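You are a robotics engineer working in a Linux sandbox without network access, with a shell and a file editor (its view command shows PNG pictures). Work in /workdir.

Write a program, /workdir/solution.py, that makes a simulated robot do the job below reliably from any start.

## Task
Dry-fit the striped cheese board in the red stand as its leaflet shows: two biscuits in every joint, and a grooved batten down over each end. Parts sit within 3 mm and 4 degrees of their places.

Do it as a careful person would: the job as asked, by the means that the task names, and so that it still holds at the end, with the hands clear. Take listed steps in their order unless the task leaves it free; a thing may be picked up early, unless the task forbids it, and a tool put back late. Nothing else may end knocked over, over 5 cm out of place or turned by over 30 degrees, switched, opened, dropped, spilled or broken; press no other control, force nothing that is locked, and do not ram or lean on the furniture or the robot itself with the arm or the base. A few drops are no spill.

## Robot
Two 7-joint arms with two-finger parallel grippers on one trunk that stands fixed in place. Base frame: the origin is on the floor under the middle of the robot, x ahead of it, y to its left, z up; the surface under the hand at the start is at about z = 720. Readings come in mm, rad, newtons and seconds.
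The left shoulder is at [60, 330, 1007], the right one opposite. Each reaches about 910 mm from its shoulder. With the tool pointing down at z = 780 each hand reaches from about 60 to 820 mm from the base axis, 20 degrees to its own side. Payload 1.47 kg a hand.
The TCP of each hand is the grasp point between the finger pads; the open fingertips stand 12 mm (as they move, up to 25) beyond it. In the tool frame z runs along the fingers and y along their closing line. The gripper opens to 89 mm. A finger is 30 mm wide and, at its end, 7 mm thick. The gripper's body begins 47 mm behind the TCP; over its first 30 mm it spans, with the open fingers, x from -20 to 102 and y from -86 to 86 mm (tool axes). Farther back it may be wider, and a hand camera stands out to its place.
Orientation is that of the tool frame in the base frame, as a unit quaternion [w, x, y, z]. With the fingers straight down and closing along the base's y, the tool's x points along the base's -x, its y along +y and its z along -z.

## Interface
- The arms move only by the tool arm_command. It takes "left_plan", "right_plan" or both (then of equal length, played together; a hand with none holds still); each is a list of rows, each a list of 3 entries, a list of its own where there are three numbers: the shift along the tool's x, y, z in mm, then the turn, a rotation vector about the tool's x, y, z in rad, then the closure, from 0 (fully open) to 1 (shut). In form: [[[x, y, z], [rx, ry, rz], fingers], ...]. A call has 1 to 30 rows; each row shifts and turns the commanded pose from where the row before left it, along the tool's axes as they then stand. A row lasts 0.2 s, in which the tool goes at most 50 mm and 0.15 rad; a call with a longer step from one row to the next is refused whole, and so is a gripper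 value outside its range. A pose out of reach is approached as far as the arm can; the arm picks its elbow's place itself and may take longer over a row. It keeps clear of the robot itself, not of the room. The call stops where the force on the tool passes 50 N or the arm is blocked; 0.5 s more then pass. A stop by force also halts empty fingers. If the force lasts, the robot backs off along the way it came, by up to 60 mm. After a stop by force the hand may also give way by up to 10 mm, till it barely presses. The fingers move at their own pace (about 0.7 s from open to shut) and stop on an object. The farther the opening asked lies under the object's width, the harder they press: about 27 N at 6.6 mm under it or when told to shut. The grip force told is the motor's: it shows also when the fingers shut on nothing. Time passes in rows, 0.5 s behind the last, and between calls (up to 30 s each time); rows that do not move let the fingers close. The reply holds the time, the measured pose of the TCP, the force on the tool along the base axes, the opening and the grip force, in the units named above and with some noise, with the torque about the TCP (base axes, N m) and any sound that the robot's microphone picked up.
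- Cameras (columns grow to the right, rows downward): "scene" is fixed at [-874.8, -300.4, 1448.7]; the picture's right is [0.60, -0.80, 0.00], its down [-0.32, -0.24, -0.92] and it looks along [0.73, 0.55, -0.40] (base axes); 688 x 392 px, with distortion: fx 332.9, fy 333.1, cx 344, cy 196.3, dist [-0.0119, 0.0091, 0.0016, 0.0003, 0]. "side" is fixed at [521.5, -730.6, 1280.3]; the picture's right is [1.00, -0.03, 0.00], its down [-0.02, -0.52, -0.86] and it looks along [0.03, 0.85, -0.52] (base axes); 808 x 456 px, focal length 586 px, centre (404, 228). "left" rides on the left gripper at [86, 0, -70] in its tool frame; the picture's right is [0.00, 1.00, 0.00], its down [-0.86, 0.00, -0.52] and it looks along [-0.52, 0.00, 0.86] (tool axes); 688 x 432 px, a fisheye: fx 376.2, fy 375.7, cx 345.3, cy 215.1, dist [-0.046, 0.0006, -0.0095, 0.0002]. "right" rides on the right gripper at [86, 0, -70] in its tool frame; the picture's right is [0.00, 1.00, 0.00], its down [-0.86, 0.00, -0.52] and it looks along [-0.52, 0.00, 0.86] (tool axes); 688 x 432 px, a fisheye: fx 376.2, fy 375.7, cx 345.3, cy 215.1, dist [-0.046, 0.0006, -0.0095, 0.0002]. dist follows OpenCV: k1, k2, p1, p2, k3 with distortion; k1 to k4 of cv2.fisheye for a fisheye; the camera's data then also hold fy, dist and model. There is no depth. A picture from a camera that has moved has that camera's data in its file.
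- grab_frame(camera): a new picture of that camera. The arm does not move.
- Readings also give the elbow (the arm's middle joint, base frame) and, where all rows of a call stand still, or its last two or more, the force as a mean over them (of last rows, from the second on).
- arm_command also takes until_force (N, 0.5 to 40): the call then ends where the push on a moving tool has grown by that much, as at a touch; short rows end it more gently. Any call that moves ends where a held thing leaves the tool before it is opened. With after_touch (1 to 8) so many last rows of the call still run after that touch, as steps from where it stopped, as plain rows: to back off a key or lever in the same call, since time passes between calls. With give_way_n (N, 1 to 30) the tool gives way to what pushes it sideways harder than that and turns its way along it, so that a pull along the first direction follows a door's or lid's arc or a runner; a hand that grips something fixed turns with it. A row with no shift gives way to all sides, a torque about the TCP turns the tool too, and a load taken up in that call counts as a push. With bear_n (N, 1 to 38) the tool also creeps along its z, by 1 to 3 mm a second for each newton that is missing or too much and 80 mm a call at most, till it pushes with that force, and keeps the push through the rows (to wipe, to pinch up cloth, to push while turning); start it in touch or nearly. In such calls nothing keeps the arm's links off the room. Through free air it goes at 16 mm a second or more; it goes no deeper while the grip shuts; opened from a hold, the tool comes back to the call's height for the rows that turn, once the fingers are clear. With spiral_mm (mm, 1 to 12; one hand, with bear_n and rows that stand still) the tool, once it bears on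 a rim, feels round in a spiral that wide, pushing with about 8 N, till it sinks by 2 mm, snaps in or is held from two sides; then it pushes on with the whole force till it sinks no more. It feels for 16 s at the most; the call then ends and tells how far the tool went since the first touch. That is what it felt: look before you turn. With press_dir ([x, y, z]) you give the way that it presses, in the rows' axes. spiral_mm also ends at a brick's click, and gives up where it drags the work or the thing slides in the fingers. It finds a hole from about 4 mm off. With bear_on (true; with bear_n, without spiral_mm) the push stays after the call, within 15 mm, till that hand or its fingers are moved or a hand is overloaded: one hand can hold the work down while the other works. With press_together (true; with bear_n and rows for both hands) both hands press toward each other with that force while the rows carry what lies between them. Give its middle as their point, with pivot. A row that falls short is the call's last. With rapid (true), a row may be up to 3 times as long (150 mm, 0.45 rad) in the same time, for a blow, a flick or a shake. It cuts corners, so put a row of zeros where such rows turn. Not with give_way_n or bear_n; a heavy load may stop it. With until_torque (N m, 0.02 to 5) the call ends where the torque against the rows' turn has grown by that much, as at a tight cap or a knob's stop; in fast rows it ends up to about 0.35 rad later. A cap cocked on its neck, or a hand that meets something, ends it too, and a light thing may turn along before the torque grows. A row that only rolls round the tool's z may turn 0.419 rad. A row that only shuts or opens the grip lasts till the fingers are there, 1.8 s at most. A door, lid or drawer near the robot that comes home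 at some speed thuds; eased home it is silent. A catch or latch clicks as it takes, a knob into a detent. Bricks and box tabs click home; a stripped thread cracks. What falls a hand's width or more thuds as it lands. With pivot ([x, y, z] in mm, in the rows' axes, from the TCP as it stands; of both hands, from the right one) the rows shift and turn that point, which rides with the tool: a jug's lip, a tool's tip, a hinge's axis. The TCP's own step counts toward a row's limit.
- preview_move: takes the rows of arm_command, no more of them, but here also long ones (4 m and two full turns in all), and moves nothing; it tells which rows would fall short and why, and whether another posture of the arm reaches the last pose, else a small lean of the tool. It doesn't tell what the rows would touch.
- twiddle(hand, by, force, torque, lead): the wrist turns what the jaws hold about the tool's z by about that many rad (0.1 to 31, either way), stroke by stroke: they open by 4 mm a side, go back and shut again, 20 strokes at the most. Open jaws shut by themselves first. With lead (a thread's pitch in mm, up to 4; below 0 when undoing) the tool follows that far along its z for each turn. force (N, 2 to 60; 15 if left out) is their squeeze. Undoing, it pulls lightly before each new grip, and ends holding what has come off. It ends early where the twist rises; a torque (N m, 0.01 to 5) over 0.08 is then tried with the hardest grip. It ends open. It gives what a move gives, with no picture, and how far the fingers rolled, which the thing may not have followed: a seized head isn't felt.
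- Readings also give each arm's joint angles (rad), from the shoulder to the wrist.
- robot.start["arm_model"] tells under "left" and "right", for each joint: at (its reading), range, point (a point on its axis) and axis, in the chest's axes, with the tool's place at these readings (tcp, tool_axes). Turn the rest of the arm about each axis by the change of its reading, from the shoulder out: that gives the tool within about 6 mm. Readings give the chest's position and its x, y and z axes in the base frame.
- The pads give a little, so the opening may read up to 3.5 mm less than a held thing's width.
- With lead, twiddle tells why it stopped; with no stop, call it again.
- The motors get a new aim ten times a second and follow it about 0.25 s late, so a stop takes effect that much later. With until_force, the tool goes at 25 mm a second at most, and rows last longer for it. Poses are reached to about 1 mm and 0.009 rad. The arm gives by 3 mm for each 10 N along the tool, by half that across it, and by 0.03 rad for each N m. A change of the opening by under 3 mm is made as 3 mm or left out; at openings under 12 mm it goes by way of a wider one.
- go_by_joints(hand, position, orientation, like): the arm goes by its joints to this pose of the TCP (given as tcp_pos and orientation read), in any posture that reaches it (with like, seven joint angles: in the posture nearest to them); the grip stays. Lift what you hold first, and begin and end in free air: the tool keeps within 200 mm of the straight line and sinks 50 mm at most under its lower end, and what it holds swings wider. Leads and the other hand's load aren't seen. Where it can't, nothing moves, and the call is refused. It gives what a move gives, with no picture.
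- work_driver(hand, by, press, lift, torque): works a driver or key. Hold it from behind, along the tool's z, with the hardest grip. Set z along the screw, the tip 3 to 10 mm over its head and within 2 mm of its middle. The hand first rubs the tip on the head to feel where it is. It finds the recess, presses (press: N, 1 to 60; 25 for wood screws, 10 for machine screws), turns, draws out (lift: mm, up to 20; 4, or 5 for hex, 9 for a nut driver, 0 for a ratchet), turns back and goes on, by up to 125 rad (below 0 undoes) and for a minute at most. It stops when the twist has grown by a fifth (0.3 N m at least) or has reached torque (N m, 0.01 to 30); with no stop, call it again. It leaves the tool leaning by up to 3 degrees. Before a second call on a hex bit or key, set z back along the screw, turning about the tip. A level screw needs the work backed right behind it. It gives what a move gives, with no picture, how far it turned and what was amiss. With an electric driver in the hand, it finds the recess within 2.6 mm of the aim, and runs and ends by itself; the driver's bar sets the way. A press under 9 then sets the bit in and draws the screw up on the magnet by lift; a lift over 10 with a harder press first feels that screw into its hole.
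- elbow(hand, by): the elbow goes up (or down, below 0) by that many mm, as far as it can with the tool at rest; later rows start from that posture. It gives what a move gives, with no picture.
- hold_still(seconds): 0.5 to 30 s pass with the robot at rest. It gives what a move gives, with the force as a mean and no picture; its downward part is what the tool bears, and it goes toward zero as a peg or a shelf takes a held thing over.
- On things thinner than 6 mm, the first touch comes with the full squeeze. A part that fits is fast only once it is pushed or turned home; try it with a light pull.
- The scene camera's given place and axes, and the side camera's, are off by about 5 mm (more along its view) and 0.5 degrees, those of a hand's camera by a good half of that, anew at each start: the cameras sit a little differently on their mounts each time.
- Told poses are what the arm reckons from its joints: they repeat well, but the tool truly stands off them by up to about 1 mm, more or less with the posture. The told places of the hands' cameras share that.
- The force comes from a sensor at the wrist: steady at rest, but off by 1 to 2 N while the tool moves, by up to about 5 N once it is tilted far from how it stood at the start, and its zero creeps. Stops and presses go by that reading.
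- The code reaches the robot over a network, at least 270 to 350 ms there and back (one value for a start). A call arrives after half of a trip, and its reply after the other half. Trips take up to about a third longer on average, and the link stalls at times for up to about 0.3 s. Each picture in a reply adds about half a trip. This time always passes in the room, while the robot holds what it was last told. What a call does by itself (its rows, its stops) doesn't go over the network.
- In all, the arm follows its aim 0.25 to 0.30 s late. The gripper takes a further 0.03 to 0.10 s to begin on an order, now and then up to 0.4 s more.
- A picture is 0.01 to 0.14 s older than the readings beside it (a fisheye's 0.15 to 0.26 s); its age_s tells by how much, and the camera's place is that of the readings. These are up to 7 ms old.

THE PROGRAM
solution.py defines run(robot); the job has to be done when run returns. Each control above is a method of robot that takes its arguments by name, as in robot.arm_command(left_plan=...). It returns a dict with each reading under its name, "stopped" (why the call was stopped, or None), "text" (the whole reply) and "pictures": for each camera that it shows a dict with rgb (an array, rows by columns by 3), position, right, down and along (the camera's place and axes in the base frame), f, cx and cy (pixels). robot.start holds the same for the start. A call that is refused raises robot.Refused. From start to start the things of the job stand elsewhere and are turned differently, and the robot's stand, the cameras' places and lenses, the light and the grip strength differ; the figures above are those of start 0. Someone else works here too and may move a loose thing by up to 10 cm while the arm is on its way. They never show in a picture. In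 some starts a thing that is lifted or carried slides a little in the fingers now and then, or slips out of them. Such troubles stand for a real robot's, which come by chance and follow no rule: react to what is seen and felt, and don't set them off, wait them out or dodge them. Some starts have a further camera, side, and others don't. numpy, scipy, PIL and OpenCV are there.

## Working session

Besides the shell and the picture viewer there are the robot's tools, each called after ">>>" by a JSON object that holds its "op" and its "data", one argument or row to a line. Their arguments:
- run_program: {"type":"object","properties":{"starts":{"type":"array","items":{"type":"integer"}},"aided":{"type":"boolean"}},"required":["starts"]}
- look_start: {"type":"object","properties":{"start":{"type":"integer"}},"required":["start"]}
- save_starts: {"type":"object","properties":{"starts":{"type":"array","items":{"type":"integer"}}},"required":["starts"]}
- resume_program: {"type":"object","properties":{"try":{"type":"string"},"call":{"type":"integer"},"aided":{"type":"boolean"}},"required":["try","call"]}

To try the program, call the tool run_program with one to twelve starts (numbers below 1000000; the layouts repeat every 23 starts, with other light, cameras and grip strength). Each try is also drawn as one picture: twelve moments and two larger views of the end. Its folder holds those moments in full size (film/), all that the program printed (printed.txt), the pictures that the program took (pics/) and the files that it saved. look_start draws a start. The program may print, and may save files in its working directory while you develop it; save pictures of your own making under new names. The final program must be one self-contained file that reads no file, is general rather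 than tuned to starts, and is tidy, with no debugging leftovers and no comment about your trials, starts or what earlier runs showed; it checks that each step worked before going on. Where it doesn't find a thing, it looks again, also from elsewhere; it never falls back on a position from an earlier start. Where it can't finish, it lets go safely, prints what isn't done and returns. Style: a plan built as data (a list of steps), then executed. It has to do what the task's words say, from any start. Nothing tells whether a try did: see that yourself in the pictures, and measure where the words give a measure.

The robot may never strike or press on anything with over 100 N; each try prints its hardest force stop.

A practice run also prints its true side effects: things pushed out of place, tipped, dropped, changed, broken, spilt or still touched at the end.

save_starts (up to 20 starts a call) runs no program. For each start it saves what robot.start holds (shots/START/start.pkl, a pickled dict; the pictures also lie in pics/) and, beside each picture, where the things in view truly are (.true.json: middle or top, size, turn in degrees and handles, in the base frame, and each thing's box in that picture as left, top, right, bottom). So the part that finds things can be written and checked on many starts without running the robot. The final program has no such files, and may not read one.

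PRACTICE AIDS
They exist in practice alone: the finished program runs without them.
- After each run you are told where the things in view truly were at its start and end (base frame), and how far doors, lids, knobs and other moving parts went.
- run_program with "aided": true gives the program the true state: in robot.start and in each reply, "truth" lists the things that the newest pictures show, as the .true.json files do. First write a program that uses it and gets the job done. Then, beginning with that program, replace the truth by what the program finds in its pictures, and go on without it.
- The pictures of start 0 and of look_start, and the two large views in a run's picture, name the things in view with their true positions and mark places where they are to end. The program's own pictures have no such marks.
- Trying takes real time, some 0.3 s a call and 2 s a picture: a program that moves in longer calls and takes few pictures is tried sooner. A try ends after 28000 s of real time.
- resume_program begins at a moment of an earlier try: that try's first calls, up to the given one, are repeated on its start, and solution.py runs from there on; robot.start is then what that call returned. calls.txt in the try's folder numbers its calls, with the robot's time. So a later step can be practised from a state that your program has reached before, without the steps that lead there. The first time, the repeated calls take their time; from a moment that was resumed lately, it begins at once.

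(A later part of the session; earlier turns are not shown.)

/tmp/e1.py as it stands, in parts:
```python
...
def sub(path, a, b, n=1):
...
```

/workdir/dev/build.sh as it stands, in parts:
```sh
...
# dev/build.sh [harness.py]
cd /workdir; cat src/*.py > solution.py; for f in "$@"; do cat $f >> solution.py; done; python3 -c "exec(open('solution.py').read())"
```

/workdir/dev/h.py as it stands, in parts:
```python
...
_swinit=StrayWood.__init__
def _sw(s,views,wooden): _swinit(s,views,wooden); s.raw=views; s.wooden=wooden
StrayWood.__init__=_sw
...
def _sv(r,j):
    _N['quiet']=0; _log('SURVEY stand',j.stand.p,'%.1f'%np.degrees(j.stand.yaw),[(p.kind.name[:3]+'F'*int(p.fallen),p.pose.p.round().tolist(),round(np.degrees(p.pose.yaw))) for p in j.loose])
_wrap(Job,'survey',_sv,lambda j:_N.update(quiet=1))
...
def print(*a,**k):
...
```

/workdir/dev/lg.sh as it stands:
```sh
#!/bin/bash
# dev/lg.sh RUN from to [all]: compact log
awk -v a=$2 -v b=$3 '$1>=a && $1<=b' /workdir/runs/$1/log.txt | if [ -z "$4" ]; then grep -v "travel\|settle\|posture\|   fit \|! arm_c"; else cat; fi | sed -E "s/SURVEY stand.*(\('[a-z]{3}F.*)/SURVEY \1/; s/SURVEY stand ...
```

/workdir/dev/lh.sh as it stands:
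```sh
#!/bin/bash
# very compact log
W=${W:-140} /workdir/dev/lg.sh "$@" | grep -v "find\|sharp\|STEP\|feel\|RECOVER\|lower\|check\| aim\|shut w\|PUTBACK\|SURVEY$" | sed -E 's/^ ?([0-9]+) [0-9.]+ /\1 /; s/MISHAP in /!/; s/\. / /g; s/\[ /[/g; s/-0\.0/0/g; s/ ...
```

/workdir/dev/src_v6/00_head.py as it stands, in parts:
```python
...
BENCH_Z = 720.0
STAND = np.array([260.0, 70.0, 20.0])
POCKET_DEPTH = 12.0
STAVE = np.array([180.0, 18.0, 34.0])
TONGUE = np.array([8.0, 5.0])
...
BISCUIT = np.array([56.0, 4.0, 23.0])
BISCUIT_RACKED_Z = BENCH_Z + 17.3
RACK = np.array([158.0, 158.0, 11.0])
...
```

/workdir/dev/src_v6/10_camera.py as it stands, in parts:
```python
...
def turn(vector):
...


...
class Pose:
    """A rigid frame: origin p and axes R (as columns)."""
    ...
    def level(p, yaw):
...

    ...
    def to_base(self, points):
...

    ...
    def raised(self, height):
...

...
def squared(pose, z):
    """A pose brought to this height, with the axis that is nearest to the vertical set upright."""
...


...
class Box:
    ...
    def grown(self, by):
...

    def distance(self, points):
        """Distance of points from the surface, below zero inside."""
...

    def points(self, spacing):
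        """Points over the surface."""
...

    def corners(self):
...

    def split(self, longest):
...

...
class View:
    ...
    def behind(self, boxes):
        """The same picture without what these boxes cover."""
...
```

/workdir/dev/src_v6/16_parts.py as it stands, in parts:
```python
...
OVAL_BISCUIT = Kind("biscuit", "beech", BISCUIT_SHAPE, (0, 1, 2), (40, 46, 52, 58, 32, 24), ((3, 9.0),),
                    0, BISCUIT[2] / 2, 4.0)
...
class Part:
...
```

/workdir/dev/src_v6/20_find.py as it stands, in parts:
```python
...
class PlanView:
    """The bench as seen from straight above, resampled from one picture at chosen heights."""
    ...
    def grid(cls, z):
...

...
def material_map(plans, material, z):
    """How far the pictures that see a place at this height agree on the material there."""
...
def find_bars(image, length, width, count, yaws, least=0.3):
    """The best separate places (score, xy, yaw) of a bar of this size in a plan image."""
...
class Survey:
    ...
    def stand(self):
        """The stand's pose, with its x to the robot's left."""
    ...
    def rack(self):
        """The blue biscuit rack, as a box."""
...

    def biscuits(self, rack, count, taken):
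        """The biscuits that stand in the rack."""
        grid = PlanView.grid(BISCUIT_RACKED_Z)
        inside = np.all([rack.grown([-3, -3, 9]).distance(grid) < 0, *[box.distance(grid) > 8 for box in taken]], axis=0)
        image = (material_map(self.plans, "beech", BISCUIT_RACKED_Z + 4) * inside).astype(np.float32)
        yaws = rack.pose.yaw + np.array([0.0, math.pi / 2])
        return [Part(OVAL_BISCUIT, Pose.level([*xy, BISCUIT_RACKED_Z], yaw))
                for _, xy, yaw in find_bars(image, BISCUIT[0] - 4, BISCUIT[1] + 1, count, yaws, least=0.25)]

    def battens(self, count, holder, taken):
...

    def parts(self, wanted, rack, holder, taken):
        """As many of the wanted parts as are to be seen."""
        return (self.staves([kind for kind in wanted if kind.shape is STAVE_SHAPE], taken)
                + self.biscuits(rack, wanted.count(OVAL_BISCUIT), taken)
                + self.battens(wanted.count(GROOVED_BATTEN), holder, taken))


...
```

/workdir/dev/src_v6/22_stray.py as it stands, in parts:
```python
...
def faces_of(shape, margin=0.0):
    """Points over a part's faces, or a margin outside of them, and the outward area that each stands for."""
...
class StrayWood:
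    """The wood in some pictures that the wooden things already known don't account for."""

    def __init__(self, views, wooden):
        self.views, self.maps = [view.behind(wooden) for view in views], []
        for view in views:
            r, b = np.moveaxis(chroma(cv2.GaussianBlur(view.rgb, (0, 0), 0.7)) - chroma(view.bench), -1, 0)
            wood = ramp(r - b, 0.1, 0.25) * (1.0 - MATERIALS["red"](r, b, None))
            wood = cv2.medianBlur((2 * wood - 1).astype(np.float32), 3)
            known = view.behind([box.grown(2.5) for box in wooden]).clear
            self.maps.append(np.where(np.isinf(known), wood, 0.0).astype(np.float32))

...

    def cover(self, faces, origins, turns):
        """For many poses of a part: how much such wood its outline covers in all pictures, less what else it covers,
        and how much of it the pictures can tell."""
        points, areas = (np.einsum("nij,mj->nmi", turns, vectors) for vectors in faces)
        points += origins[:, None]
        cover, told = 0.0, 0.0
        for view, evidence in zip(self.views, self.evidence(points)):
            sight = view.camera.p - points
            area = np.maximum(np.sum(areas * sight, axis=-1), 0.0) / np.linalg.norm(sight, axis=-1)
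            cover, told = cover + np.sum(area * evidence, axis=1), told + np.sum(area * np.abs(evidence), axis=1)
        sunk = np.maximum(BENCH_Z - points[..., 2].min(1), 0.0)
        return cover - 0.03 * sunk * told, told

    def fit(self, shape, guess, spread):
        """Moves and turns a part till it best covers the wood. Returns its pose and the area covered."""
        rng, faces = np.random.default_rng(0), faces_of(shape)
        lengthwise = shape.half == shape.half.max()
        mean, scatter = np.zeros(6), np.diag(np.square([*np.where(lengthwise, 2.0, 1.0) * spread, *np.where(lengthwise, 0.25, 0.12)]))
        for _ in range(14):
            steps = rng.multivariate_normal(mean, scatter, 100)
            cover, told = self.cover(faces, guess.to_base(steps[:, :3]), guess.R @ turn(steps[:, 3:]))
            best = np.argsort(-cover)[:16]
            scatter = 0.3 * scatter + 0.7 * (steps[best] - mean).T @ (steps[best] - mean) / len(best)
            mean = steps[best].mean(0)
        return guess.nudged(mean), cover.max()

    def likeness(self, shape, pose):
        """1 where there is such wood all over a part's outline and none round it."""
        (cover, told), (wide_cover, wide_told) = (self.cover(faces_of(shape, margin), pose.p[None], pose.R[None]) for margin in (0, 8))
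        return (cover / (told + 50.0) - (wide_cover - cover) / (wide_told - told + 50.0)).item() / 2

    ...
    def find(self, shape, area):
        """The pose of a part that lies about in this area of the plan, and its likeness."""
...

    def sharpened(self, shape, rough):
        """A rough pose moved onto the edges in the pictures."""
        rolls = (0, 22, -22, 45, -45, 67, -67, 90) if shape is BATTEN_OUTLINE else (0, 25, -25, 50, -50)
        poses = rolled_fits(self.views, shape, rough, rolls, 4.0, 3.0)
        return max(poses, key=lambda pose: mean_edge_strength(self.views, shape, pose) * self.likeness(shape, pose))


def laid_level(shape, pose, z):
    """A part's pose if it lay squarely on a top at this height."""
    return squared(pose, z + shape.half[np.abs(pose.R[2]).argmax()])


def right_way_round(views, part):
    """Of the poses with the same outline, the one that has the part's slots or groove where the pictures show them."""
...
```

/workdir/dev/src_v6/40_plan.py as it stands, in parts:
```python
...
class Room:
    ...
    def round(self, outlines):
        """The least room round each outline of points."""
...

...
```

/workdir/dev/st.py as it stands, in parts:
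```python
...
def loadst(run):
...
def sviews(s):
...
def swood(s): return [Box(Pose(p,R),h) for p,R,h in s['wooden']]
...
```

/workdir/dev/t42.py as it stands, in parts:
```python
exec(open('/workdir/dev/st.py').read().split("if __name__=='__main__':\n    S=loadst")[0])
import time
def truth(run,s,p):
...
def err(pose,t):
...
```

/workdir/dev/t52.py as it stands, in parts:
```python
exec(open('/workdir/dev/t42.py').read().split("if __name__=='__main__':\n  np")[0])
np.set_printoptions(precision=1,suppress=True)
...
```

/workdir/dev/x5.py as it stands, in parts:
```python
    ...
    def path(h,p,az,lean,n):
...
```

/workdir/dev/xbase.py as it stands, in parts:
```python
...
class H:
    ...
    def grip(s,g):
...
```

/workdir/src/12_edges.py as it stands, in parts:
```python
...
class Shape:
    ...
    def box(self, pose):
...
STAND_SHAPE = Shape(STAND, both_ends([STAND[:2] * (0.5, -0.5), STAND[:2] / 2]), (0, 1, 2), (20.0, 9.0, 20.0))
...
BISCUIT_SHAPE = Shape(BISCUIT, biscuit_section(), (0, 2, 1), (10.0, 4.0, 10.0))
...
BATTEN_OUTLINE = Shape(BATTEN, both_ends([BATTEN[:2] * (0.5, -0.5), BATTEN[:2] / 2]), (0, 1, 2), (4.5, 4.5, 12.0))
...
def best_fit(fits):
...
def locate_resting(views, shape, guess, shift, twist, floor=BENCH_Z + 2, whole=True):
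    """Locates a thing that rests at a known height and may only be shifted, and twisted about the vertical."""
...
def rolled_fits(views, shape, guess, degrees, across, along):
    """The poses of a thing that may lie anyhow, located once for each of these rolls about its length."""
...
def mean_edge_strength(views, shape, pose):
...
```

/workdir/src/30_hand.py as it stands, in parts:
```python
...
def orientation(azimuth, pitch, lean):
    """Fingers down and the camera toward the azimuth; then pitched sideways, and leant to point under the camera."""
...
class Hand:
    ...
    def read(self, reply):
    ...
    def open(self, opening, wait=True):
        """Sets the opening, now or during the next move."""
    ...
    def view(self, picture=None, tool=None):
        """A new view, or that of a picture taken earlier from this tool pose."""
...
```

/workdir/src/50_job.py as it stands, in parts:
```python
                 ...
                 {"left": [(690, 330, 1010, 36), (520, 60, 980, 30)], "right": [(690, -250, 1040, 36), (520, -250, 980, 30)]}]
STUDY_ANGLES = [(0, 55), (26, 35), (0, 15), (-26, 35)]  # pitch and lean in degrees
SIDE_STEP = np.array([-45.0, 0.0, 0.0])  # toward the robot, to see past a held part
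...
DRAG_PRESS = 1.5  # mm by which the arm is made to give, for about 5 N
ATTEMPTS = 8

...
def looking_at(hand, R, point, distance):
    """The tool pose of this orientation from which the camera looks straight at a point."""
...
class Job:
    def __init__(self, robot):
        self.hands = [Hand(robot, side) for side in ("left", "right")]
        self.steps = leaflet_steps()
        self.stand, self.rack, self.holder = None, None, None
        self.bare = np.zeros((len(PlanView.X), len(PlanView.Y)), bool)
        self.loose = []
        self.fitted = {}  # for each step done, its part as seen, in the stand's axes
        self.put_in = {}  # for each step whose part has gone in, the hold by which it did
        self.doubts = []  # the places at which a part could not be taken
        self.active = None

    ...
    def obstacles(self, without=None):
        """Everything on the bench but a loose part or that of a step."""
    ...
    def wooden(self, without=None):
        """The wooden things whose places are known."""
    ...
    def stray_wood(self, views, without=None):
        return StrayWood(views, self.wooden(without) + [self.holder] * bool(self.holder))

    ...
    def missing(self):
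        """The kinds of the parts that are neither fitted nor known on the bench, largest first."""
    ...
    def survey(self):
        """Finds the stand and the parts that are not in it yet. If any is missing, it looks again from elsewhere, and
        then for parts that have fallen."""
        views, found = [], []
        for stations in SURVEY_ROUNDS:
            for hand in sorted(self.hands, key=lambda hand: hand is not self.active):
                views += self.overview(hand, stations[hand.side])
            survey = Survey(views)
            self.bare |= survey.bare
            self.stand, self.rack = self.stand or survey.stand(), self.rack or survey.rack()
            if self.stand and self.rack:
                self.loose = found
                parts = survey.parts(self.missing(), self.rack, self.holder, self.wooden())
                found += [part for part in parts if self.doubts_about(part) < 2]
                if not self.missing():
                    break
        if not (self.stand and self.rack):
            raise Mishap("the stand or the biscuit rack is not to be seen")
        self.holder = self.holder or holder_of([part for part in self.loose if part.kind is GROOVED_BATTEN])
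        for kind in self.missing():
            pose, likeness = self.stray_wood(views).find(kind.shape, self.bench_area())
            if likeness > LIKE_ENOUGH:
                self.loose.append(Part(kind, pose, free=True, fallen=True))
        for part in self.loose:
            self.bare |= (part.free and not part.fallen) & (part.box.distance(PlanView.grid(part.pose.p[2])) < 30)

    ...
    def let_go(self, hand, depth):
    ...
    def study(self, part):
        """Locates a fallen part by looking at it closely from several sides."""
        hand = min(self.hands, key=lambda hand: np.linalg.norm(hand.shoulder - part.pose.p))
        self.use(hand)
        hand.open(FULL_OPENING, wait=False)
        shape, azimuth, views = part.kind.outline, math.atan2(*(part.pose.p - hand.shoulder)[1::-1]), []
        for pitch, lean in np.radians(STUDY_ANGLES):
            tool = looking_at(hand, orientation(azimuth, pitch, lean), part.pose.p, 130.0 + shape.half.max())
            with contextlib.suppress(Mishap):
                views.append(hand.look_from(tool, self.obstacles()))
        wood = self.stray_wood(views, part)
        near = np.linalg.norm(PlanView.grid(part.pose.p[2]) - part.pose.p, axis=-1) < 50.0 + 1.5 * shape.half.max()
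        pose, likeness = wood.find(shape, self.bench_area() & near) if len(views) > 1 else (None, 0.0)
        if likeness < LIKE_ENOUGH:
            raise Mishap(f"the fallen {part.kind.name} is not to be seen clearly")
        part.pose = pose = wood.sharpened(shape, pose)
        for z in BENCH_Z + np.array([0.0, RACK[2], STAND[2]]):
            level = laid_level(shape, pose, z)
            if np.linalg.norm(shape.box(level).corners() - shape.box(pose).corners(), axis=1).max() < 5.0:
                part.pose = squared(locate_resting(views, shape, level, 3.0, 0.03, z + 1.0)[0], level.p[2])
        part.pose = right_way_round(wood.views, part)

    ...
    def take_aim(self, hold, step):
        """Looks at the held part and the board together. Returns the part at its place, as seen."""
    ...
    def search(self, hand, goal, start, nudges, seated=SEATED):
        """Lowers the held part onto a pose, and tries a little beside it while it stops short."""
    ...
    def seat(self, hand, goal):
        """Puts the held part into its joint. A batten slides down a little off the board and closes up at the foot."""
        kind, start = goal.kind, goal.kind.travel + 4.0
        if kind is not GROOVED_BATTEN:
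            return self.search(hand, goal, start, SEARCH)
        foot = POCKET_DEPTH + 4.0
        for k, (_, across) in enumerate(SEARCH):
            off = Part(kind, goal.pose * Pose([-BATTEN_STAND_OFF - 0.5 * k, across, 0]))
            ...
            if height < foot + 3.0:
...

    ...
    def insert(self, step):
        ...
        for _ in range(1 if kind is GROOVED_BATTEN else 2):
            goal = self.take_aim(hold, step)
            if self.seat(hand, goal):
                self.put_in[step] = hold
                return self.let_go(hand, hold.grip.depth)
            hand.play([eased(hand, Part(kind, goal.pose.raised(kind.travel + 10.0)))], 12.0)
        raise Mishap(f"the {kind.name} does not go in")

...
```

```bash
cd /workdir; grep -n "left the\|MISHAP" runs/025_start12/log.txt | head -3 | cut -c1-150; W=190 dev/lh.sh 025_start12 105 440 | cut -c1-190
```

```text
133: 121  233.6    ! arm_command {} stopped in row 3 (right hand): the held thing left the tool; the comma []
134: 121  233.6    MISHAP in play the biscuit has left the right hand
152: 144  281.6    MISHAP in shut the right hand did not get the biscuit (opening 0.0)
118 take biscuit [637.4 -196.7 737.3] yaw -89.9 right tilt 0
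121 !play the biscuit has left the right hand
142 take biscuit [655 -190 737.3] yaw -91.3 right tilt 0
144 !shut the right hand did not get the biscuit (opening 0.0)
161 !fit the biscuit is not where it was seen
181 SURVEY ('bisF', [647.0, -198.0, 732.0], 90)]
192 STUDIED biscuit [646.2 -198.4 733 ] up[0, 1.0, 0.0] yaw-89
194 take biscuit [646.2 -198.4 733 ] yaw -89.2 right tilt 0
198 !play the biscuit has left the right hand
218 SURVEY ('bisF', [621.0, -143.0, 724.0], 168)]
229 STUDIED biscuit [620.7 -142.7 722 ] up[0, 1.0, 0] yaw166
235 DRAGGED [-45 77.9 0 ] biscuit [575.4 -64.3 722 ] up[0, 1.0, 0] yaw166
249 STUDIED biscuit [583.4 -74.8 722 ] up[0, 1.0, 0.0] yaw163
251 take biscuit [583.4 -74.8 722 ] yaw 163.5 right tilt 0
264 offered d[-2.1 0.1 -0.5] r[9 -9 16.] 1.66
264 OFFERED True biscuit [571.5 1.5 864.6] up[0.75, 0.62, -0.23] yaw71
273 TAKEN OVER
290 take cherry stave [758.1 157.2 737 ] yaw 9.0 left tilt -15
307 take biscuit [592.8 -196 737.3] yaw -90.4 right tilt 0
324 take biscuit [593 -284.2 737.3] yaw -90.6 right tilt 0
328 !play the biscuit has left the right hand
349 SURVEY ('bisF', [709.0, -79.0, 753.0], 90)]
360 STUDIED biscuit [711.3 -77.1 735.1] up[-0.4, 0.35, -0.85] yaw85
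360 !retrieve no hand can pick the fallen biscuit up
379 SURVEY ('bisF', [710, -78.0, 753.0], 89)]
387 STUDIED biscuit [710 -80.9 738.8] up[-0.45, 0.19, -0.87] yaw89
387 !retrieve no hand can pick the fallen biscuit up
406 SURVEY ('bisF', [710, -78.0, 752.0], 90)]
417 STUDIED biscuit [710.3 -78.9 744.9] up[0.24, -0.1, -0.97] yaw-92
417 !retrieve no hand can pick the fallen biscuit up
436 SURVEY ('bisF', [760, -7.0, 729.0], -92)]
```

```bash
cd /workdir; W=190 dev/lh.sh 025_start29 240 470 | cut -c1-190
```

```text
246 take maple stave [605.4 354.5 737 ] yaw 177.2 left tilt 0
271 take biscuit [549.4 -284.6 737.3] yaw -90.5 right tilt 0
275 !play the biscuit has left the right hand
292 take biscuit [631.3 -184.7 737.3] yaw -87.1 right tilt 0
294 !shut the right hand did not get the biscuit (opening 0.0)
311 !fit the biscuit is not where it was seen
327 take biscuit [631.5 -185.1 737.3] yaw -87.6 right tilt 0
329 !shut the right hand did not get the biscuit (opening 0.0)
346 !fit the biscuit is not where it was seen
366 SURVEY ('bisF', [618.0, -171.0, 732.0], 102)]
380 STUDIED biscuit [617.1 -171.8 733 ] up[0, 1.0, 0] yaw-77
386 DRAGGED [-37.1 114.1 0 ] biscuit [579.5 -58.5 733 ] up[0, 1.0, 0] yaw-77
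400 STUDIED biscuit [613.4 -156.4 731.1] up[0.39, 0.92, 0.08] yaw-74
402 take biscuit [613.4 -156.4 731.1] yaw -74.6 right tilt 0
409 SETDOWN biscuit [590.3 0.2 722 ] up[0, 1.0, 0.0] yaw-165
421 STUDIED biscuit [592.1 -1.1 718.5] up[03, -1.0, 08] yaw-164
421 !retrieve no hand can pick the fallen biscuit up
441 SURVEY ('bisF', [592.0, 1.0, 723.0], -164)]
452 STUDIED biscuit [590.6 -2.1 717.6] up[0.01, 0.97, 0.23] yaw-165
452 !retrieve no hand can pick the fallen biscuit up
```

```bash
cd /workdir; dev/lg.sh 025_start12 349 360 all | grep -v "fit bis" | cut -c1-130; dev/lg.sh 025_start29 409 421 all | grep -v "fit bis"| cut -c1-130; grep "fit stand" runs/025_start29/log.txt | head -2;  S=2 W=340 H=300 python3 dev/st.py 025_start12 360 417; cp pics/a.png pics/b.png;  S=2 W=340 H=300 python3 dev/st.py 025_start29 400 421; python3 -c "
import cv2,numpy as np
cv2.imwrite('/workdir/pics/a.png',np.vstack([cv2.imread('/workdir/pics/b.png'),cv2.imread('/workdir/pics/a.png')]))"
```

```text
 349 758.1 find biscuit [709.3 -78.6 753.4] like 0.93
 349 758.1 SURVEY ('bisF', [709.0, -79.0, 753.0], 90)]
 349 758.1 STEP right biscuit of joint 3
 350 766.3 travel right [653.8 -99.8 789.4] az21 pi0 le55 miss 0.4 q [-0.6 0.9 0.9 2. -2.7 0.5 2. ]
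 354 774.6 posture right [-0.1 -0.3 -0.1 2.1 -0. 0.9 -0.2] like [-0.1 -0.3 -0.1 2.1 0. 0.9 -0.2]
 355 778.2 travel right [ 677.8 -116.7 802.5] az21 pi26 le35 miss 0.9 q [ 0.1 0.6 0.3 1.8 1.3 0.3 -1.2]
 357 781.6 travel right [688.4 -86.5 851.4] az21 pi0 le15 miss 0.3 q [ 0.6 0.7 -0.3 1.6 0.3 0.7 -0.2]
 359 785.1 travel right [660.4 -72.6 802.1] az21 pi-26 le35 miss 1.0 q [ 1.2 0.8 -0.8 2. -0.1 0. 0.3]
 360 785.1 find biscuit [711.4 -78.7 738.4] like 1.01
 360 785.1 sharpened d[ 2.4 -1.5 2.3] r[ 127. -126. -44.] like 0.97
 360 785.1 STUDIED biscuit [711.3 -77.1 735.1] up[-0.4, 0.35, -0.85] yaw85
 360 785.1 MISHAP in retrieve no hand can pick the fallen biscuit up
 360 785.1 RECOVER right [660.4 -72.6 802.1] az21 pi-26 le35 w 88.7
 409 834.1 SETDOWN biscuit [590.3 0.2 722. ] up[0.0, 1.0, 0.0] yaw-165
 411 841.7 travel left [542.5 33.2 752.9] az-32 pi1 le55 miss 4.6 q [ 0.3 0.8 0.3 2.4 0.1 -1. -0.3]
 415 849.2 posture left [-0.1 -0.3 -0.1 2.1 0. 0.9 -0.2] like [-0.1 -0.3 -0.1 2.1 0. 0.9 -0.2]
 416 853.2 travel left [544.2 3.6 766.3] az-32 pi26 le35 miss 1.0 q [ 0.2 0.6 0.5 2.1 -1.8 0.6 1.5]
 418 856.1 travel left [572.6 12.3 782.5] az-32 pi0 le15 miss 0.4 q [-0.2 0.7 0.8 1.9 -0.9 0.6 0.6]
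 420 859.3 travel left [567.3 40.7 766.8] az-32 pi-26 le35 miss 1.1 q [-0.5 0.9 0.7 2.1 -1. -0.1 0.6]
 421 859.3 find biscuit [592.5 -0.5 722.2] like 1.24
 421 859.3 sharpened d[0.5 3.7 0.4] r[-84. -32. 27.] like 1.22
 421 859.3 STUDIED biscuit [592.1 -1.1 718.5] up[-0.03, -1.0, -0.08] yaw-164
 421 859.3 MISHAP in retrieve no hand can pick the fallen biscuit up
 421 859.3 RECOVER left [567.3 40.7 766.8] az-32 pi-26 le35 w 88.8
  13   39.5       fit stand pic 13 d[-0.5  0.3  0.6] r[ 0. -1.  0.] q1.00 
  16   47.9       fit stand pic 16 d[-4.3 -0.9  4. ] r[ 0.  1. -1.] q1.00 
```

View /workdir/pics/a.png

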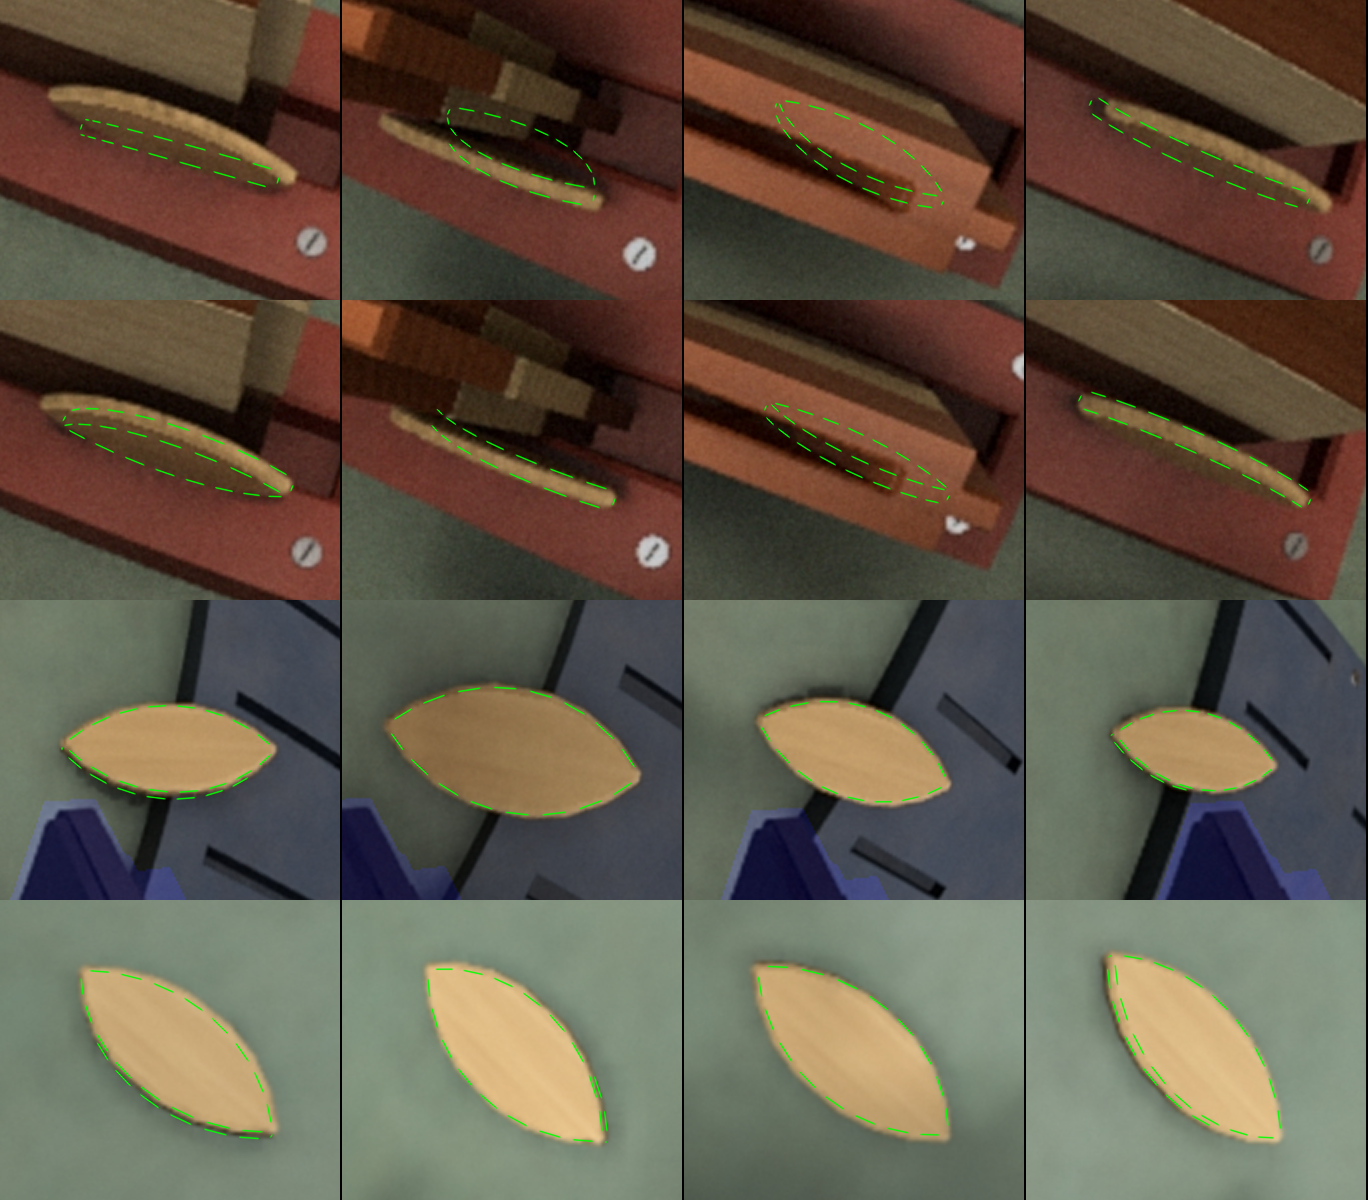

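```bash
cd /workdir; for d in runs/016_* runs/025_*; do echo -n "${d#runs/} "; python3 - $d <<'EOF'
import sys,re
L=open(sys.argv[1]+'/log.txt').read().split('\n')
b=[re.search(r'd\[(.*?)\]',l).group(1).split() for l in L if 'fit stand' in l][:2]
H={'left':[],'right':[]}; side=None; kind=None
for l in L:
    if ' take ' in l and 'MISHAP' not in l: side='left' if ' left ' in l else 'right'; kind=l.split()[3]
    m=re.search(r'lower -> (\S+)',l)
    if m and abs(float(m.group(1)))<6: H[side].append((kind[:2],float(m.group(1))))
print('R',b[0],[h for k,h in H['right'] if k!='bi'],'L',b[1],[h for k,h in H['left'] if k!='bi'])
EOF
done | tr -d "'," 
```

```text
016_start12 R [0.1 -0. -0.] [0.0] L [-0.2 -0.5 -0.3] [-0.2 0.1 0.2 0.2 0.3 -0.9]
016_start16 R [0. -0.2 0.] [-0.6] L [0.3 -0.4 0.4] [0.6 0.1 0.0 0.4 0.1 -0.1 -0.1]
016_start22 R [-0.3 1.3 0.] [-0.0 0.5 1.1] L [-0.2 1.4 0.1] [4.1 2.9 -0.0 -0.1 0.1 -0.2]
016_start24 R [0.4 -1.1 0.] [-0.3 -0.1 -1.1] L [-0.5 -1.5 0.3] [0.2 -0.1 -0.1 -0.1]
016_start25 R [-1.4 0.1 -0.] [-0.8] L [-1. -0.1 -0.5] [-0.3 -0.1 -0.1 -0.3 -0.4 -0.7]
016_start27 R [0.8 0.1 0.] [0.4] L [0.4 0.3 0.3] [0.0 2.5 0.0 0.3 5.2 2.7 4.6 1.6 -0.1]
016_start29 R [4.1 -2.9 -0.] [] L [3.9 -2.7 0.] [1.4 0.1 -0.0 5.6 5.9 5.8 5.8 5.3 5.2 5.1 5.1 5.1 5.2 5.0 5.0 -0.4 -0.0 -0.3 1.5]
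016_start30 R [-1.1 -0.4 -0.] [-0.1] L [-0.5 -0.4 0.] [0.3 0.0 0.1 0.1 -0.1 0.5 -0.3]
016_start33 R [1.2 0.6 -0.] [4.0 -0.1 0.8] L [1.1 0.5 -0.7] [-0.3 2.2 -0.3]
016_start41 R [0.5 -1.3 0.] [0.1] L [0.3 -1. 0.2] [-0.3 -0.1 0.1 0.1 0.0 0.2]
016_start42 R [0.6 0.3 0.] [0.4 0.5] L [0.4 0.4 -0.1] [0.7 0.1 0.3 0.4 -0.9]
016_start49 R [-0.3 -0.4 0.] [-0.1 0.1 -0.0 -0.0] L [-1.1 -0.4 -0.2] [1.1 0.2 0.2 -0.5]
025_start12 R [0.1 -0.2 1.3] [] L [-0.6 -0.9 -0.1] [0.0 0.3 0.2]
025_start24 R [0.4 0. -0.9] [-0.1 -0.3 -0.4] L [-0.4 -1.9 0.1] [0.4 0.2 -0.5 3.1]
025_start29 R [-0.5 0.3 0.6] [] L [-4.3 -0.9 4.] [0.8 0.6 -0.1 4.0 2.0]
025_start33 R [0. 0.8 0.6] [-1.0 0.0 0.2] L [1.6 0.5 0.7] [-0.3 -0.4 0.1 -0.9]
```

```bash
cd /workdir; cat > /tmp/e2.py <<'EOF'
exec(open('/tmp/e1.py').read())
sub('src/22_stray.py','''    def __init__(self, views, wooden):
        self.views, self.maps = [view.behind(wooden) for view in views], []
''','''    def __init__(self, views, wooden, solids):
        self.views, self.solids, self.maps = [view.behind(wooden) for view in views], solids, []
''')
sub('src/22_stray.py','''    def cover(self, faces, origins, turns):
''','''    def sunk(self, points):
        """For each set of points, how deep it reaches into the bench or something on it."""
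        middle = points.mean((0, 1))
        near = [box for box in self.solids if box.distance(middle) < np.linalg.norm(points - middle, axis=-1).max()]
        return np.max([BENCH_Z - points[..., 2], *[-box.distance(points) for box in near]], axis=(0, 2), initial=0.0)

    def cover(self, faces, origins, turns):
''')
sub('src/22_stray.py','''        sunk = np.maximum(BENCH_Z - points[..., 2].min(1), 0.0)
        return cover - 0.03 * sunk * told, told
''','''        return cover, told, points
''')
sub('src/22_stray.py','''            cover, told = self.cover(faces, guess.to_base(steps[:, :3]), guess.R @ turn(steps[:, 3:]))
''','''            cover, told, points = self.cover(faces, guess.to_base(steps[:, :3]), guess.R @ turn(steps[:, 3:]))
            cover -= 0.05 * told * self.sunk(points[:, ::3])
''')
sub('src/22_stray.py','''(cover, told), (wide_cover, wide_told) = (self.cover(faces_of(shape, margin), pose.p[None], pose.R[None]) for margin in (0, 8))''',
'''(cover, told, _), (wide_cover, wide_told, _) = (self.cover(faces_of(shape, rim), pose.p[None], pose.R[None]) for rim in (0, 8))''')
sub('src/22_stray.py','''        and how much of it the pictures can tell."""''','''        how much of it the pictures can tell, and the points of its faces."""''')
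s=open('src/22_stray.py').read()
a=s.index('    def sharpened'); b=s.index('def laid_level')
s=s[:a]+'''    def level_fits(self, shape, rough):
        """The poses near a rough one in which a part lies squarely on the bench, the rack or the stand."""
        along = shape.half == shape.half.max()
        for z, roll in itertools.product(BENCH_Z + np.array([0.0, RACK[2], STAND[2]]), (0, math.pi / 2)):
            pose = laid_level(shape, rough * Pose(R=turn(along * roll)), z)
            if abs(pose.p[2] - rough.p[2]) < 8.0:
                yield squared(locate_resting(self.views, shape, pose, 5.0, 0.06, z + 1.0)[0], pose.p[2])

    def sharpened(self, shape, rough):
        """A rough pose moved onto the edges in the pictures."""
        def merit(pose):
            sunk = self.sunk(pose.to_base(faces_of(shape)[0])[None]).item()
            return mean_edge_strength(self.views, shape, pose) * self.likeness(shape, pose) / (1 + (sunk / 4.0) ** 2)

        rolls = (0, 22, -22, 45, -45, 67, -67, 90) if shape is BATTEN_OUTLINE else (0, 25, -25, 50, -50)
        fits = [(pose, merit(pose)) for pose in (rough, *rolled_fits(self.views, shape, rough, rolls, 4.0, 3.0))]
        return best_fit(fits + [(pose, 1.1 * merit(pose)) for pose in self.level_fits(shape, best_fit(fits)[0])])[0]


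'''+s[b:]
open('src/22_stray.py','w').write(s)
s=open('src/50_job.py').read()
a=s.index('        part.pose = pose = wood.sharpened'); b=s.index('        part.pose = right_way_round(wood.views')
s=s[:a]+'        part.pose = wood.sharpened(shape, pose)\n'+s[b:]
open('src/50_job.py','w').write(s)
sub('src/50_job.py','''[self.holder] * bool(self.holder))''','''[self.holder] * bool(self.holder), self.obstacles(without))''')
sub('dev/h.py','def _sw(s,views,wooden): _swinit(s,views,wooden);','def _sw(s,views,wooden,solids): _swinit(s,views,wooden,solids);')
EOF
python3 /tmp/e2.py; dev/build.sh; cat > dev/t53.py <<'EOF'
# offline study: find + sharpened vs truth.  t53.py parity [runglob]
exec(open('/workdir/dev/t42.py').read().split("if __name__=='__main__':\n  np")[0])
import re
np.set_printoptions(precision=1,suppress=True)
SH['batten']=BATTEN_OUTLINE
KNOWN={'025_start12':[dict(centre=[709,-78,751],tilt=20,yaw=-89)],'025_start29':[dict(centre=[591,0,722],tilt=90,yaw=-165)]}
def solids(run,s):
    l=[l for l in open(f'/workdir/runs/{run}/log.txt') if 'SURVEY stand' in l][-1]; p=np.array(re.search(r'\[(.*?)\]',l).group(1).split(),float)
    y0=round(p[1]/50)*50; x0=round(p[0]/25)*25
    return swood(s)+[STAND_SHAPE.box(Pose.level([x0,y0,730],np.pi/2)),Box(Pose([x0-110,y0-240,725.5]),RACK/2)]
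def cases(pat,par):
  runs=sorted(os.path.basename(os.path.dirname(f)) for f in glob.glob(f'/workdir/runs/{pat}/strays.pkl')); k=0
  for run in runs:
    last=None
    try: S=loadst(run)
    except Exception as e: continue
    for s in S:
        if s['tag']!='sharp' or len(s['views'])<3: continue
        t=KNOWN[run][0] if run in KNOWN else truth(run,s,s['pose'][0])
        if t is None or (t['centre']==last and run not in KNOWN) or np.linalg.norm(t['centre']-s['pose'][0])>25: continue
        last=t['centre']; k+=1
        if k%2==par: yield run,s,t
if __name__=='__main__':
  for run,s,t in cases(sys.argv[2] if len(sys.argv)>2 else '0[12]*',int(sys.argv[1])):
        t0=time.time(); w=StrayWood(sviews(s),swood(s),solids(run,s)); shape=SH[s['shape']]
        near=np.linalg.norm(PlanView.grid(t['centre'][2])-t['centre'],axis=-1)<50+1.5*shape.half.max()
        g,q=w.find(shape,near&(PlanView.X<865)[:,None]); a=g and w.sharpened(shape,g)
        print(run[1:3],run[9:],s['call'],s['shape'][:3],'T',t['tilt'],'%.2f'%q,g and err(g,t),'|',a and err(a,t),'%.0fs'%(time.time()-t0),flush=True)
EOF
(python3 dev/t53.py 0 > /tmp/a.txt 2>&1 & python3 dev/t53.py 1 > /tmp/b.txt 2>&1; wait); sort -n /tmp/a.txt /tmp/b.txt | sed -E 's/ +/ /g; s/\[ /[/g; s/y ?[+-]0//g; s/t \+0//g'
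```

```text
20 1 115 bis T 0 1.01 [0.1 -0.1 0.7]   | [-0.3 -0.6 0.5]   3s
20 1 163 bis T 0 1.01 [-0.6 0.6 1.1]   | [-0.4 0.3 0.5]   3s
20 1 95 bis T 0 1.02 [-0.5 0.2 0.5] t +1  | [0.5 -0.2 0.5]   3s
20 4 109 bis T 0 0.91 [-2.3 -2. 5.1] t+80 y-24 | [-2.3 -2. 5.1] t+80 y-24 3s
20 4 123 bis T 31 0.93 [-1.5 2.2 -2.9] t+11 y +2 | [-1.5 2.2 -2.9] t+11 y +2 4s
20 6 107 sta T 90 1.20 [1.6 0.2 0.9]   | [0.6 0.9 0. ]   5s
20 6 154 sta T 90 1.19 [1.6 -0. 0.9]   | [0.4 0.8 0. ]   5s
20 6 263 sta T 90 1.24 [2.6 -2.1 2.8]   | [-0.2 0.6 0. ]   5s
20 6 57 sta T 90 1.25 [2.7 -1.2 2.4]   | [0.2 1.2 0. ]   5s
21 1 58 sta T 90 1.21 [0.3 -1.2 0.7]   | [-0.1 0.3 0. ]   7s
21 4 144 bis T 0 0.96 [-0.6 -0.7 -1. ] t+14  | [-0.9 0.3 -0.5]   3s
21 4 191 bis T 90 1.02 [0.2 0.5 0.6] t -2  | [0.3 0. 0. ]   3s
21 4 240 bis T 90 1.02 [-0.7 -0.2 0.4] t -1  | [-0.8 -0.1 0. ]   3s
21 4 287 bis T 90 1.01 [0.2 0.1 0.6] t -2  | [0.2 -0.6 0. ]   3s
21 4 340 bis T 90 1.01 [-0.4 0.2 0.8] t -2  | [-0.4 -0.2 0. ]   3s
21 4 388 bis T 90 1.02 [-0.1 -0.1 0.6] t -2  | [-0.1 -0.5 0. ]   3s
21 4 78 sta T 90 1.18 [0.7 0.5 0.5]   | [0.9 -0.5 0. ]   5s
21 6 137 bis T 0 1.00 [-0.2 -0.2 0.9] t +2  | [-0.8 -0.4 0.5]   5s
21 6 153 bis T 0 1.04 [-0.8 0.4 1.4]   | [-0.5 0. 0.5]   4s
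21 6 261 bis T 0 1.05 [-0.2 -0.6 0.8] t +1  | [-0.3 -0.4 0.5]   4s
21 6 387 bis T 126 1.10 [0.2 -0.6 -1.3] t +3 y +2 | [-0.5 -0.2 0.4] t -4  4s
21 6 423 bis T 129 1.03 [1.1 1.1 -1.5] t +2 y +2 | [-0.2 0.3 1.7] t -5  3s
21 6 434 bis T 128 1.04 [0.4 0.7 -2.2] t +8  | [-0.7 -0.2 0.4] t -5  3s
21 6 473 bis T 128 1.08 [0.3 0.2 -1.2] t +3 y +1 | [-0.6 -0.3 0.7] t -3  4s
21 6 498 bis T 128 1.03 [-0.1 1.5 -1.2] t +6  | [-0.9 0.1 0.8] t -5  3s
21 6 512 bis T 129 1.03 [0.7 0.6 0.1] t +8  | [-0.3 -0.2 0.2] t -5  3s
21 6 523 bis T 129 1.02 [0.1 -0. 0.5] t+10 y -1 | [-0.6 -0.3 1.6] t -6 y -1 3s
21 6 560 bis T 90 0.96 [-0.7 0.4 0.8] t -4  | [-0.4 0.7 0. ]   3s
21 6 60 sta T 90 1.24 [0.6 1.5 1.2] t -1  | [-0.1 1.6 0. ]   6s
21 6 602 bis T 90 1.01 [-0.5 1.4 1.6] t -3  | [-0.3 0.4 0. ]   3s
23 2 238 bat T 90 1.15 [1.1 -0.5 -2.1]  y -8 | [0.1 0.2 -1. ]  y+30 8s
23 2 259 bat T 90 1.09 [-1.2 0.6 1. ]  y+25 | [-0.2 0.1 0. ]  y+13 6s
23 2 355 bat T 90 1.10 [0.3 0.3 1.3]  y-58 | [0.3 -0.1 0. ]  y -5 6s
23 2 369 bat T 90 1.16 [1. 2.8 1.7]   | [0.3 -0.6 0. ]   6s
23 2 386 bat T 90 1.11 [-0.2 1.7 2.5]   | [-0.3 -0.4 0. ]   6s
23 7 59 bat T 90 1.02 [0.6 0. 2.5]   | [0. 0.5 0. ]   7s
23 8 61 bat T 105 1.09 [0.6 2.2 0.4] t +1 y+23 | [0. 0.4 -0.4]   8s
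23 8 81 bat T 90 1.16 [-0. -1.1 -0.5]  y-89 | [-0.9 -0.2 0. ]  y-12 7s
23 9 113 bat T 90 1.04 [-0. 1.1 3.6]   | [-0.2 0.3 0. ]   8s
24 2 136 bat T 90 0.80 [-4.1 15.3 6.3] t -6 y+82 | [-3.3 14.7 7. ]  y+82 7s
24 2 59 bat T 90 1.19 [-0.3 0.4 1.9]   | [0. 0.3 0. ]   6s
24 7 141 bat T 90 1.08 [-1.1 0.6 1.5]  y-89 | [-0.4 0.5 0. ]  y-39 8s
24 7 59 bat T 90 1.00 [-2.8 0.4 5.5]   | [-2.8 0.4 5.5]   9s
24 7 76 bat T 90 1.08 [1.1 -0.1 -2. ]  y-83 | [-0.7 0.7 0. ]  y -6 7s
24 8 100 bat T 90 1.20 [-1. 0.8 4. ] t -1  | [-0.7 1. 0. ]   6s
24 9 349 bat T 100 1.12 [3. -3.3 1.2]   | [0.1 0.4 2.2]  y -1 6s
24 9 63 bat T 99 1.11 [1.5 -0.9 1.1]   | [-0.1 -0.5 -0.2]   6s
25 12 360 bis T 20 0.92 [2.4 1.5 0.4] t +7 y -2 | [-0.5 -0.1 0.5] t-19  4s
25 12 387 bis T 20 1.03 [-0.8 1.7 -0.5] t-15  | [-0.4 0.1 0.5] t-20  3s
25 12 417 bis T 20 0.98 [2. 2.2 1.9] t +6  | [-0.4 0. 0.5] t-19  4s
25 12 447 bis T 20 0.93 [-0.2 1.9 0.9] t-11  | [-0.6 0.6 0.5] t-20  3s
25 12 477 bis T 20 1.00 [0.4 0.3 2.4] t -4 y +1 | [-0.4 0.3 0.5] t-20  5s
25 12 507 bis T 20 0.99 [2.3 1.7 1.7] t +9 y -1 | [-0.4 0.4 0.5] t-20  4s
25 12 537 bis T 20 0.91 [1.9 2.2 1.5] t +4 y -2 | [-0.2 -0.1 0.5] t-20  4s
25 29 421 bis T 90 1.03 [1.5 -0.6 0.1]  y -1 | [0.9 -1.3 0. ]   3s
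25 29 452 bis T 90 0.98 [0.4 -1.6 -0.1]  y -2 | [-0.1 -3. 0. ]  y -1 4s
25 29 485 bis T 90 1.00 [0.5 -1.7 0.1]  y -2 | [0.1 -2.5 0. ]   3s
```

```bash
cd /workdir; cat > /tmp/e2.py <<'EOF'
exec(open('/tmp/e1.py').read())
sub('src/22_stray.py','''    def __init__(self, views, wooden, solids):
        self.views, self.solids, self.maps = [view.behind(wooden) for view in views], solids, []
''','''    def __init__(self, views, wooden, solids, hollows):
        self.views, self.maps = [view.behind(wooden) for view in views], []
        self.solids, self.hollows = solids, hollows
''')
sub('src/22_stray.py','''        middle = points.mean((0, 1))
        near = [box for box in self.solids if box.distance(middle) < np.linalg.norm(points - middle, axis=-1).max()]
        return np.max([BENCH_Z - points[..., 2], *[-box.distance(points) for box in near]], axis=(0, 2), initial=0.0)
''','''        middle = points.mean((0, 1))
        radius = np.linalg.norm(points - middle, axis=-1).max()
        solids, hollows = ([box for box in boxes if box.distance(middle) < radius] for boxes in (self.solids, self.hollows))
        depth = np.max([BENCH_Z - points[..., 2], *[-box.distance(points) for box in solids]], axis=0)
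        return np.min([depth, *[box.distance(points) for box in hollows]], axis=0).max(1, initial=0.0)
''')
sub('src/50_job.py','''        return StrayWood(views, self.wooden(without) + [self.holder] * bool(self.holder), self.obstacles(without))
''','''        hollows = [Box(self.stand.raised((STAND[2] - POCKET[2]) / 2), POCKET / 2), *self.slots]
        return StrayWood(views, self.wooden(without) + [self.holder] * bool(self.holder), self.obstacles(without), hollows)
''')
sub('src/00_head.py','POCKET_DEPTH = 12.0\n','POCKET = np.array([236.0, 20.0, 12.0])\n')
import glob
for f in glob.glob('src/*.py'):
    s=open(f).read(); open(f,'w').write(s.replace('POCKET_DEPTH','POCKET[2]'))
sub('src/50_job.py','''        self.stand, self.rack, self.holder = None, None, None
''','''        self.stand, self.rack, self.holder = None, None, None
        self.slots = []  # of the rack, as boxes
''')
sub('src/50_job.py','''survey.parts(self.missing(), self.rack, self.holder, self.wooden())''','''survey.parts(self.missing(), self.rack, self.slots, self.holder, self.wooden())''')
sub('src/50_job.py','''        for kind in self.missing():
            pose, likeness''','''        self.slots = self.slots or [part.box.grown(1.0) for part in self.loose if part.kind is OVAL_BISCUIT]
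        for kind in self.missing():
            pose, likeness''')
sub('src/20_find.py','''    def biscuits(self, rack, count, taken):
        """The biscuits that stand in the rack."""
        grid = PlanView.grid(BISCUIT_RACKED_Z)
        inside = np.all([rack.grown([-3, -3, 9]).distance(grid) < 0, *[box.distance(grid) > 8 for box in taken]], axis=0)
        image = (material_map(self.plans, "beech", BISCUIT_RACKED_Z + 4) * inside).astype(np.float32)
        yaws = rack.pose.yaw + np.array([0.0, math.pi / 2])
        return [Part(OVAL_BISCUIT, Pose.level([*xy, BISCUIT_RACKED_Z], yaw))
                for _, xy, yaw in find_bars(image, BISCUIT[0] - 4, BISCUIT[1] + 1, count, yaws, least=0.25)]
''','''    def biscuits(self, rack, slots, count, taken):
        """The biscuits that stand in the rack, and in one of its slots if those are known."""
        grid = PlanView.grid(BISCUIT_RACKED_Z)
        inside = np.all([rack.grown([-3, -3, 9]).distance(grid) < 0, *[box.distance(grid) > 8 for box in taken]], axis=0)
        image = (material_map(self.plans, "beech", BISCUIT_RACKED_Z + 4) * inside).astype(np.float32)
        yaws = rack.pose.yaw + np.array([0.0, math.pi / 2])
        biscuits = [Part(OVAL_BISCUIT, Pose.level([*xy, BISCUIT_RACKED_Z], yaw))
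                    for _, xy, yaw in find_bars(image, BISCUIT[0] - 4, BISCUIT[1] + 1, count + 2, yaws, least=0.25)]
        return [biscuit for biscuit in biscuits
                if not slots or any(slot.distance(biscuit.box.corners()).max() < 5.0 for slot in slots)][:count]
''')
sub('src/20_find.py','''    def parts(self, wanted, rack, holder, taken):''','''    def parts(self, wanted, rack, slots, holder, taken):''')
sub('src/20_find.py','''self.biscuits(rack, wanted''','''self.biscuits(rack, slots, wanted''')
sub('src/50_job.py','''            goal = self.take_aim(hold, step)
            if self.seat(hand, goal):
                self.put_in[step] = hold
                return self.let_go(hand, hold.grip.depth)
''','''            goal = self.take_aim(hold, step)
            self.put_in[step] = hold  # should it slip out now, it may well drop into its place
            if self.seat(hand, goal):
                return self.let_go(hand, hold.grip.depth)
            del self.put_in[step]
''')
sub('src/50_job.py','ATTEMPTS = 8','ATTEMPTS = 12')
sub('src/50_job.py','''STUDY_ANGLES = [(0, 55), (26, 35), (0, 15), (-26, 35)]  # pitch and lean in degrees''',
'''STUDY_ANGLES = [(0, 0, 62), (0, 30, 38), (0, 0, 18), (0, -30, 38)]  # azimuth, pitch and lean in degrees''')
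sub('src/50_job.py','''        for pitch, lean in np.radians(STUDY_ANGLES):
            tool = looking_at(hand, orientation(azimuth, pitch, lean)''','''        for yaw, pitch, lean in np.radians(STUDY_ANGLES):
            tool = looking_at(hand, orientation(azimuth + yaw, pitch, lean)''')
sub('dev/h.py','def _sw(s,views,wooden,solids): _swinit(s,views,wooden,solids);','def _sw(s,views,wooden,*a): _swinit(s,views,wooden,*a);')
sub('dev/t53.py','''Box(Pose([x0-110,y0-240,725.5]),RACK/2)]''','''Box(Pose([x0-110,y0-240,725.5]),RACK/2)],[Box(Pose.level([x0,y0,734],np.pi/2),POCKET/2)]+[BISCUIT_SHAPE.box(Pose.level([x0-110+a,y0-240+b,737.3],np.pi/2)).grown(1.0) for a in(-66,-22,22,66) for b in(44,-44)]''')
sub('dev/t53.py','swood(s),solids(run,s))','swood(s),*solids(run,s))')
EOF
python3 /tmp/e2.py; dev/build.sh; grep -n "POCKET\[2\]" src/*.py | cut -c1-150; (python3 dev/t53.py 0 '02[04]*' > /tmp/a.txt 2>&1 & python3 dev/t53.py 1 '02[04]*' > /tmp/b.txt 2>&1; wait); sort -n /tmp/a.txt /tmp/b.txt | sed -E 's/ +/ /g; s/\[ /[/g; s/y ?[+-]0//g; s/t \+0//g' | grep "^20 4\|^24 7\|^24 9"
```

```text
src/16_parts.py:24:    return Kind(name, wood, STAVE_SHAPE, symmetries, (38, 44, 50, 56, 30), spots, 0, POCKET[2], 8.0)
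src/16_parts.py:69:    steps, floor = [], STAND[2] / 2 - POCKET[2]
src/50_job.py:76:        hollows = [Box(self.stand.raised((STAND[2] - POCKET[2]) / 2), POCKET / 2), *self.slots]
src/50_job.py:485:        foot = POCKET[2] + 4.0
20 4 109 bis T 0 0.81 [-0.7 -3.9 1.1] t+50 y -5 | [-6.2 -4.8 -2.1] t+53 y -4 4s
20 4 123 bis T 31 0.94 [-1.5 1.9 -2.1] t+11 y +3 | [-1.5 1.9 -2.1] t+11 y +3 4s
24 7 141 bat T 90 1.08 [-1.1 0.6 1.5]  y-89 | [-0.4 0.5 0. ]  y-39 7s
24 7 59 bat T 90 1.13 [-0.6 -0.1 0.7]   | [-0.6 -0.1 0.7]   9s
24 7 76 bat T 90 1.08 [1.1 -0.1 -2. ]  y-83 | [-0.7 0.7 0. ]  y -6 7s
24 9 349 bat T 100 1.12 [3. -3.3 1.2]   | [0.1 0.4 2.2]  y -1 6s
24 9 63 bat T 99 1.11 [1.5 -0.9 1.1]   | [-0.1 -0.5 -0.2]   7s
```

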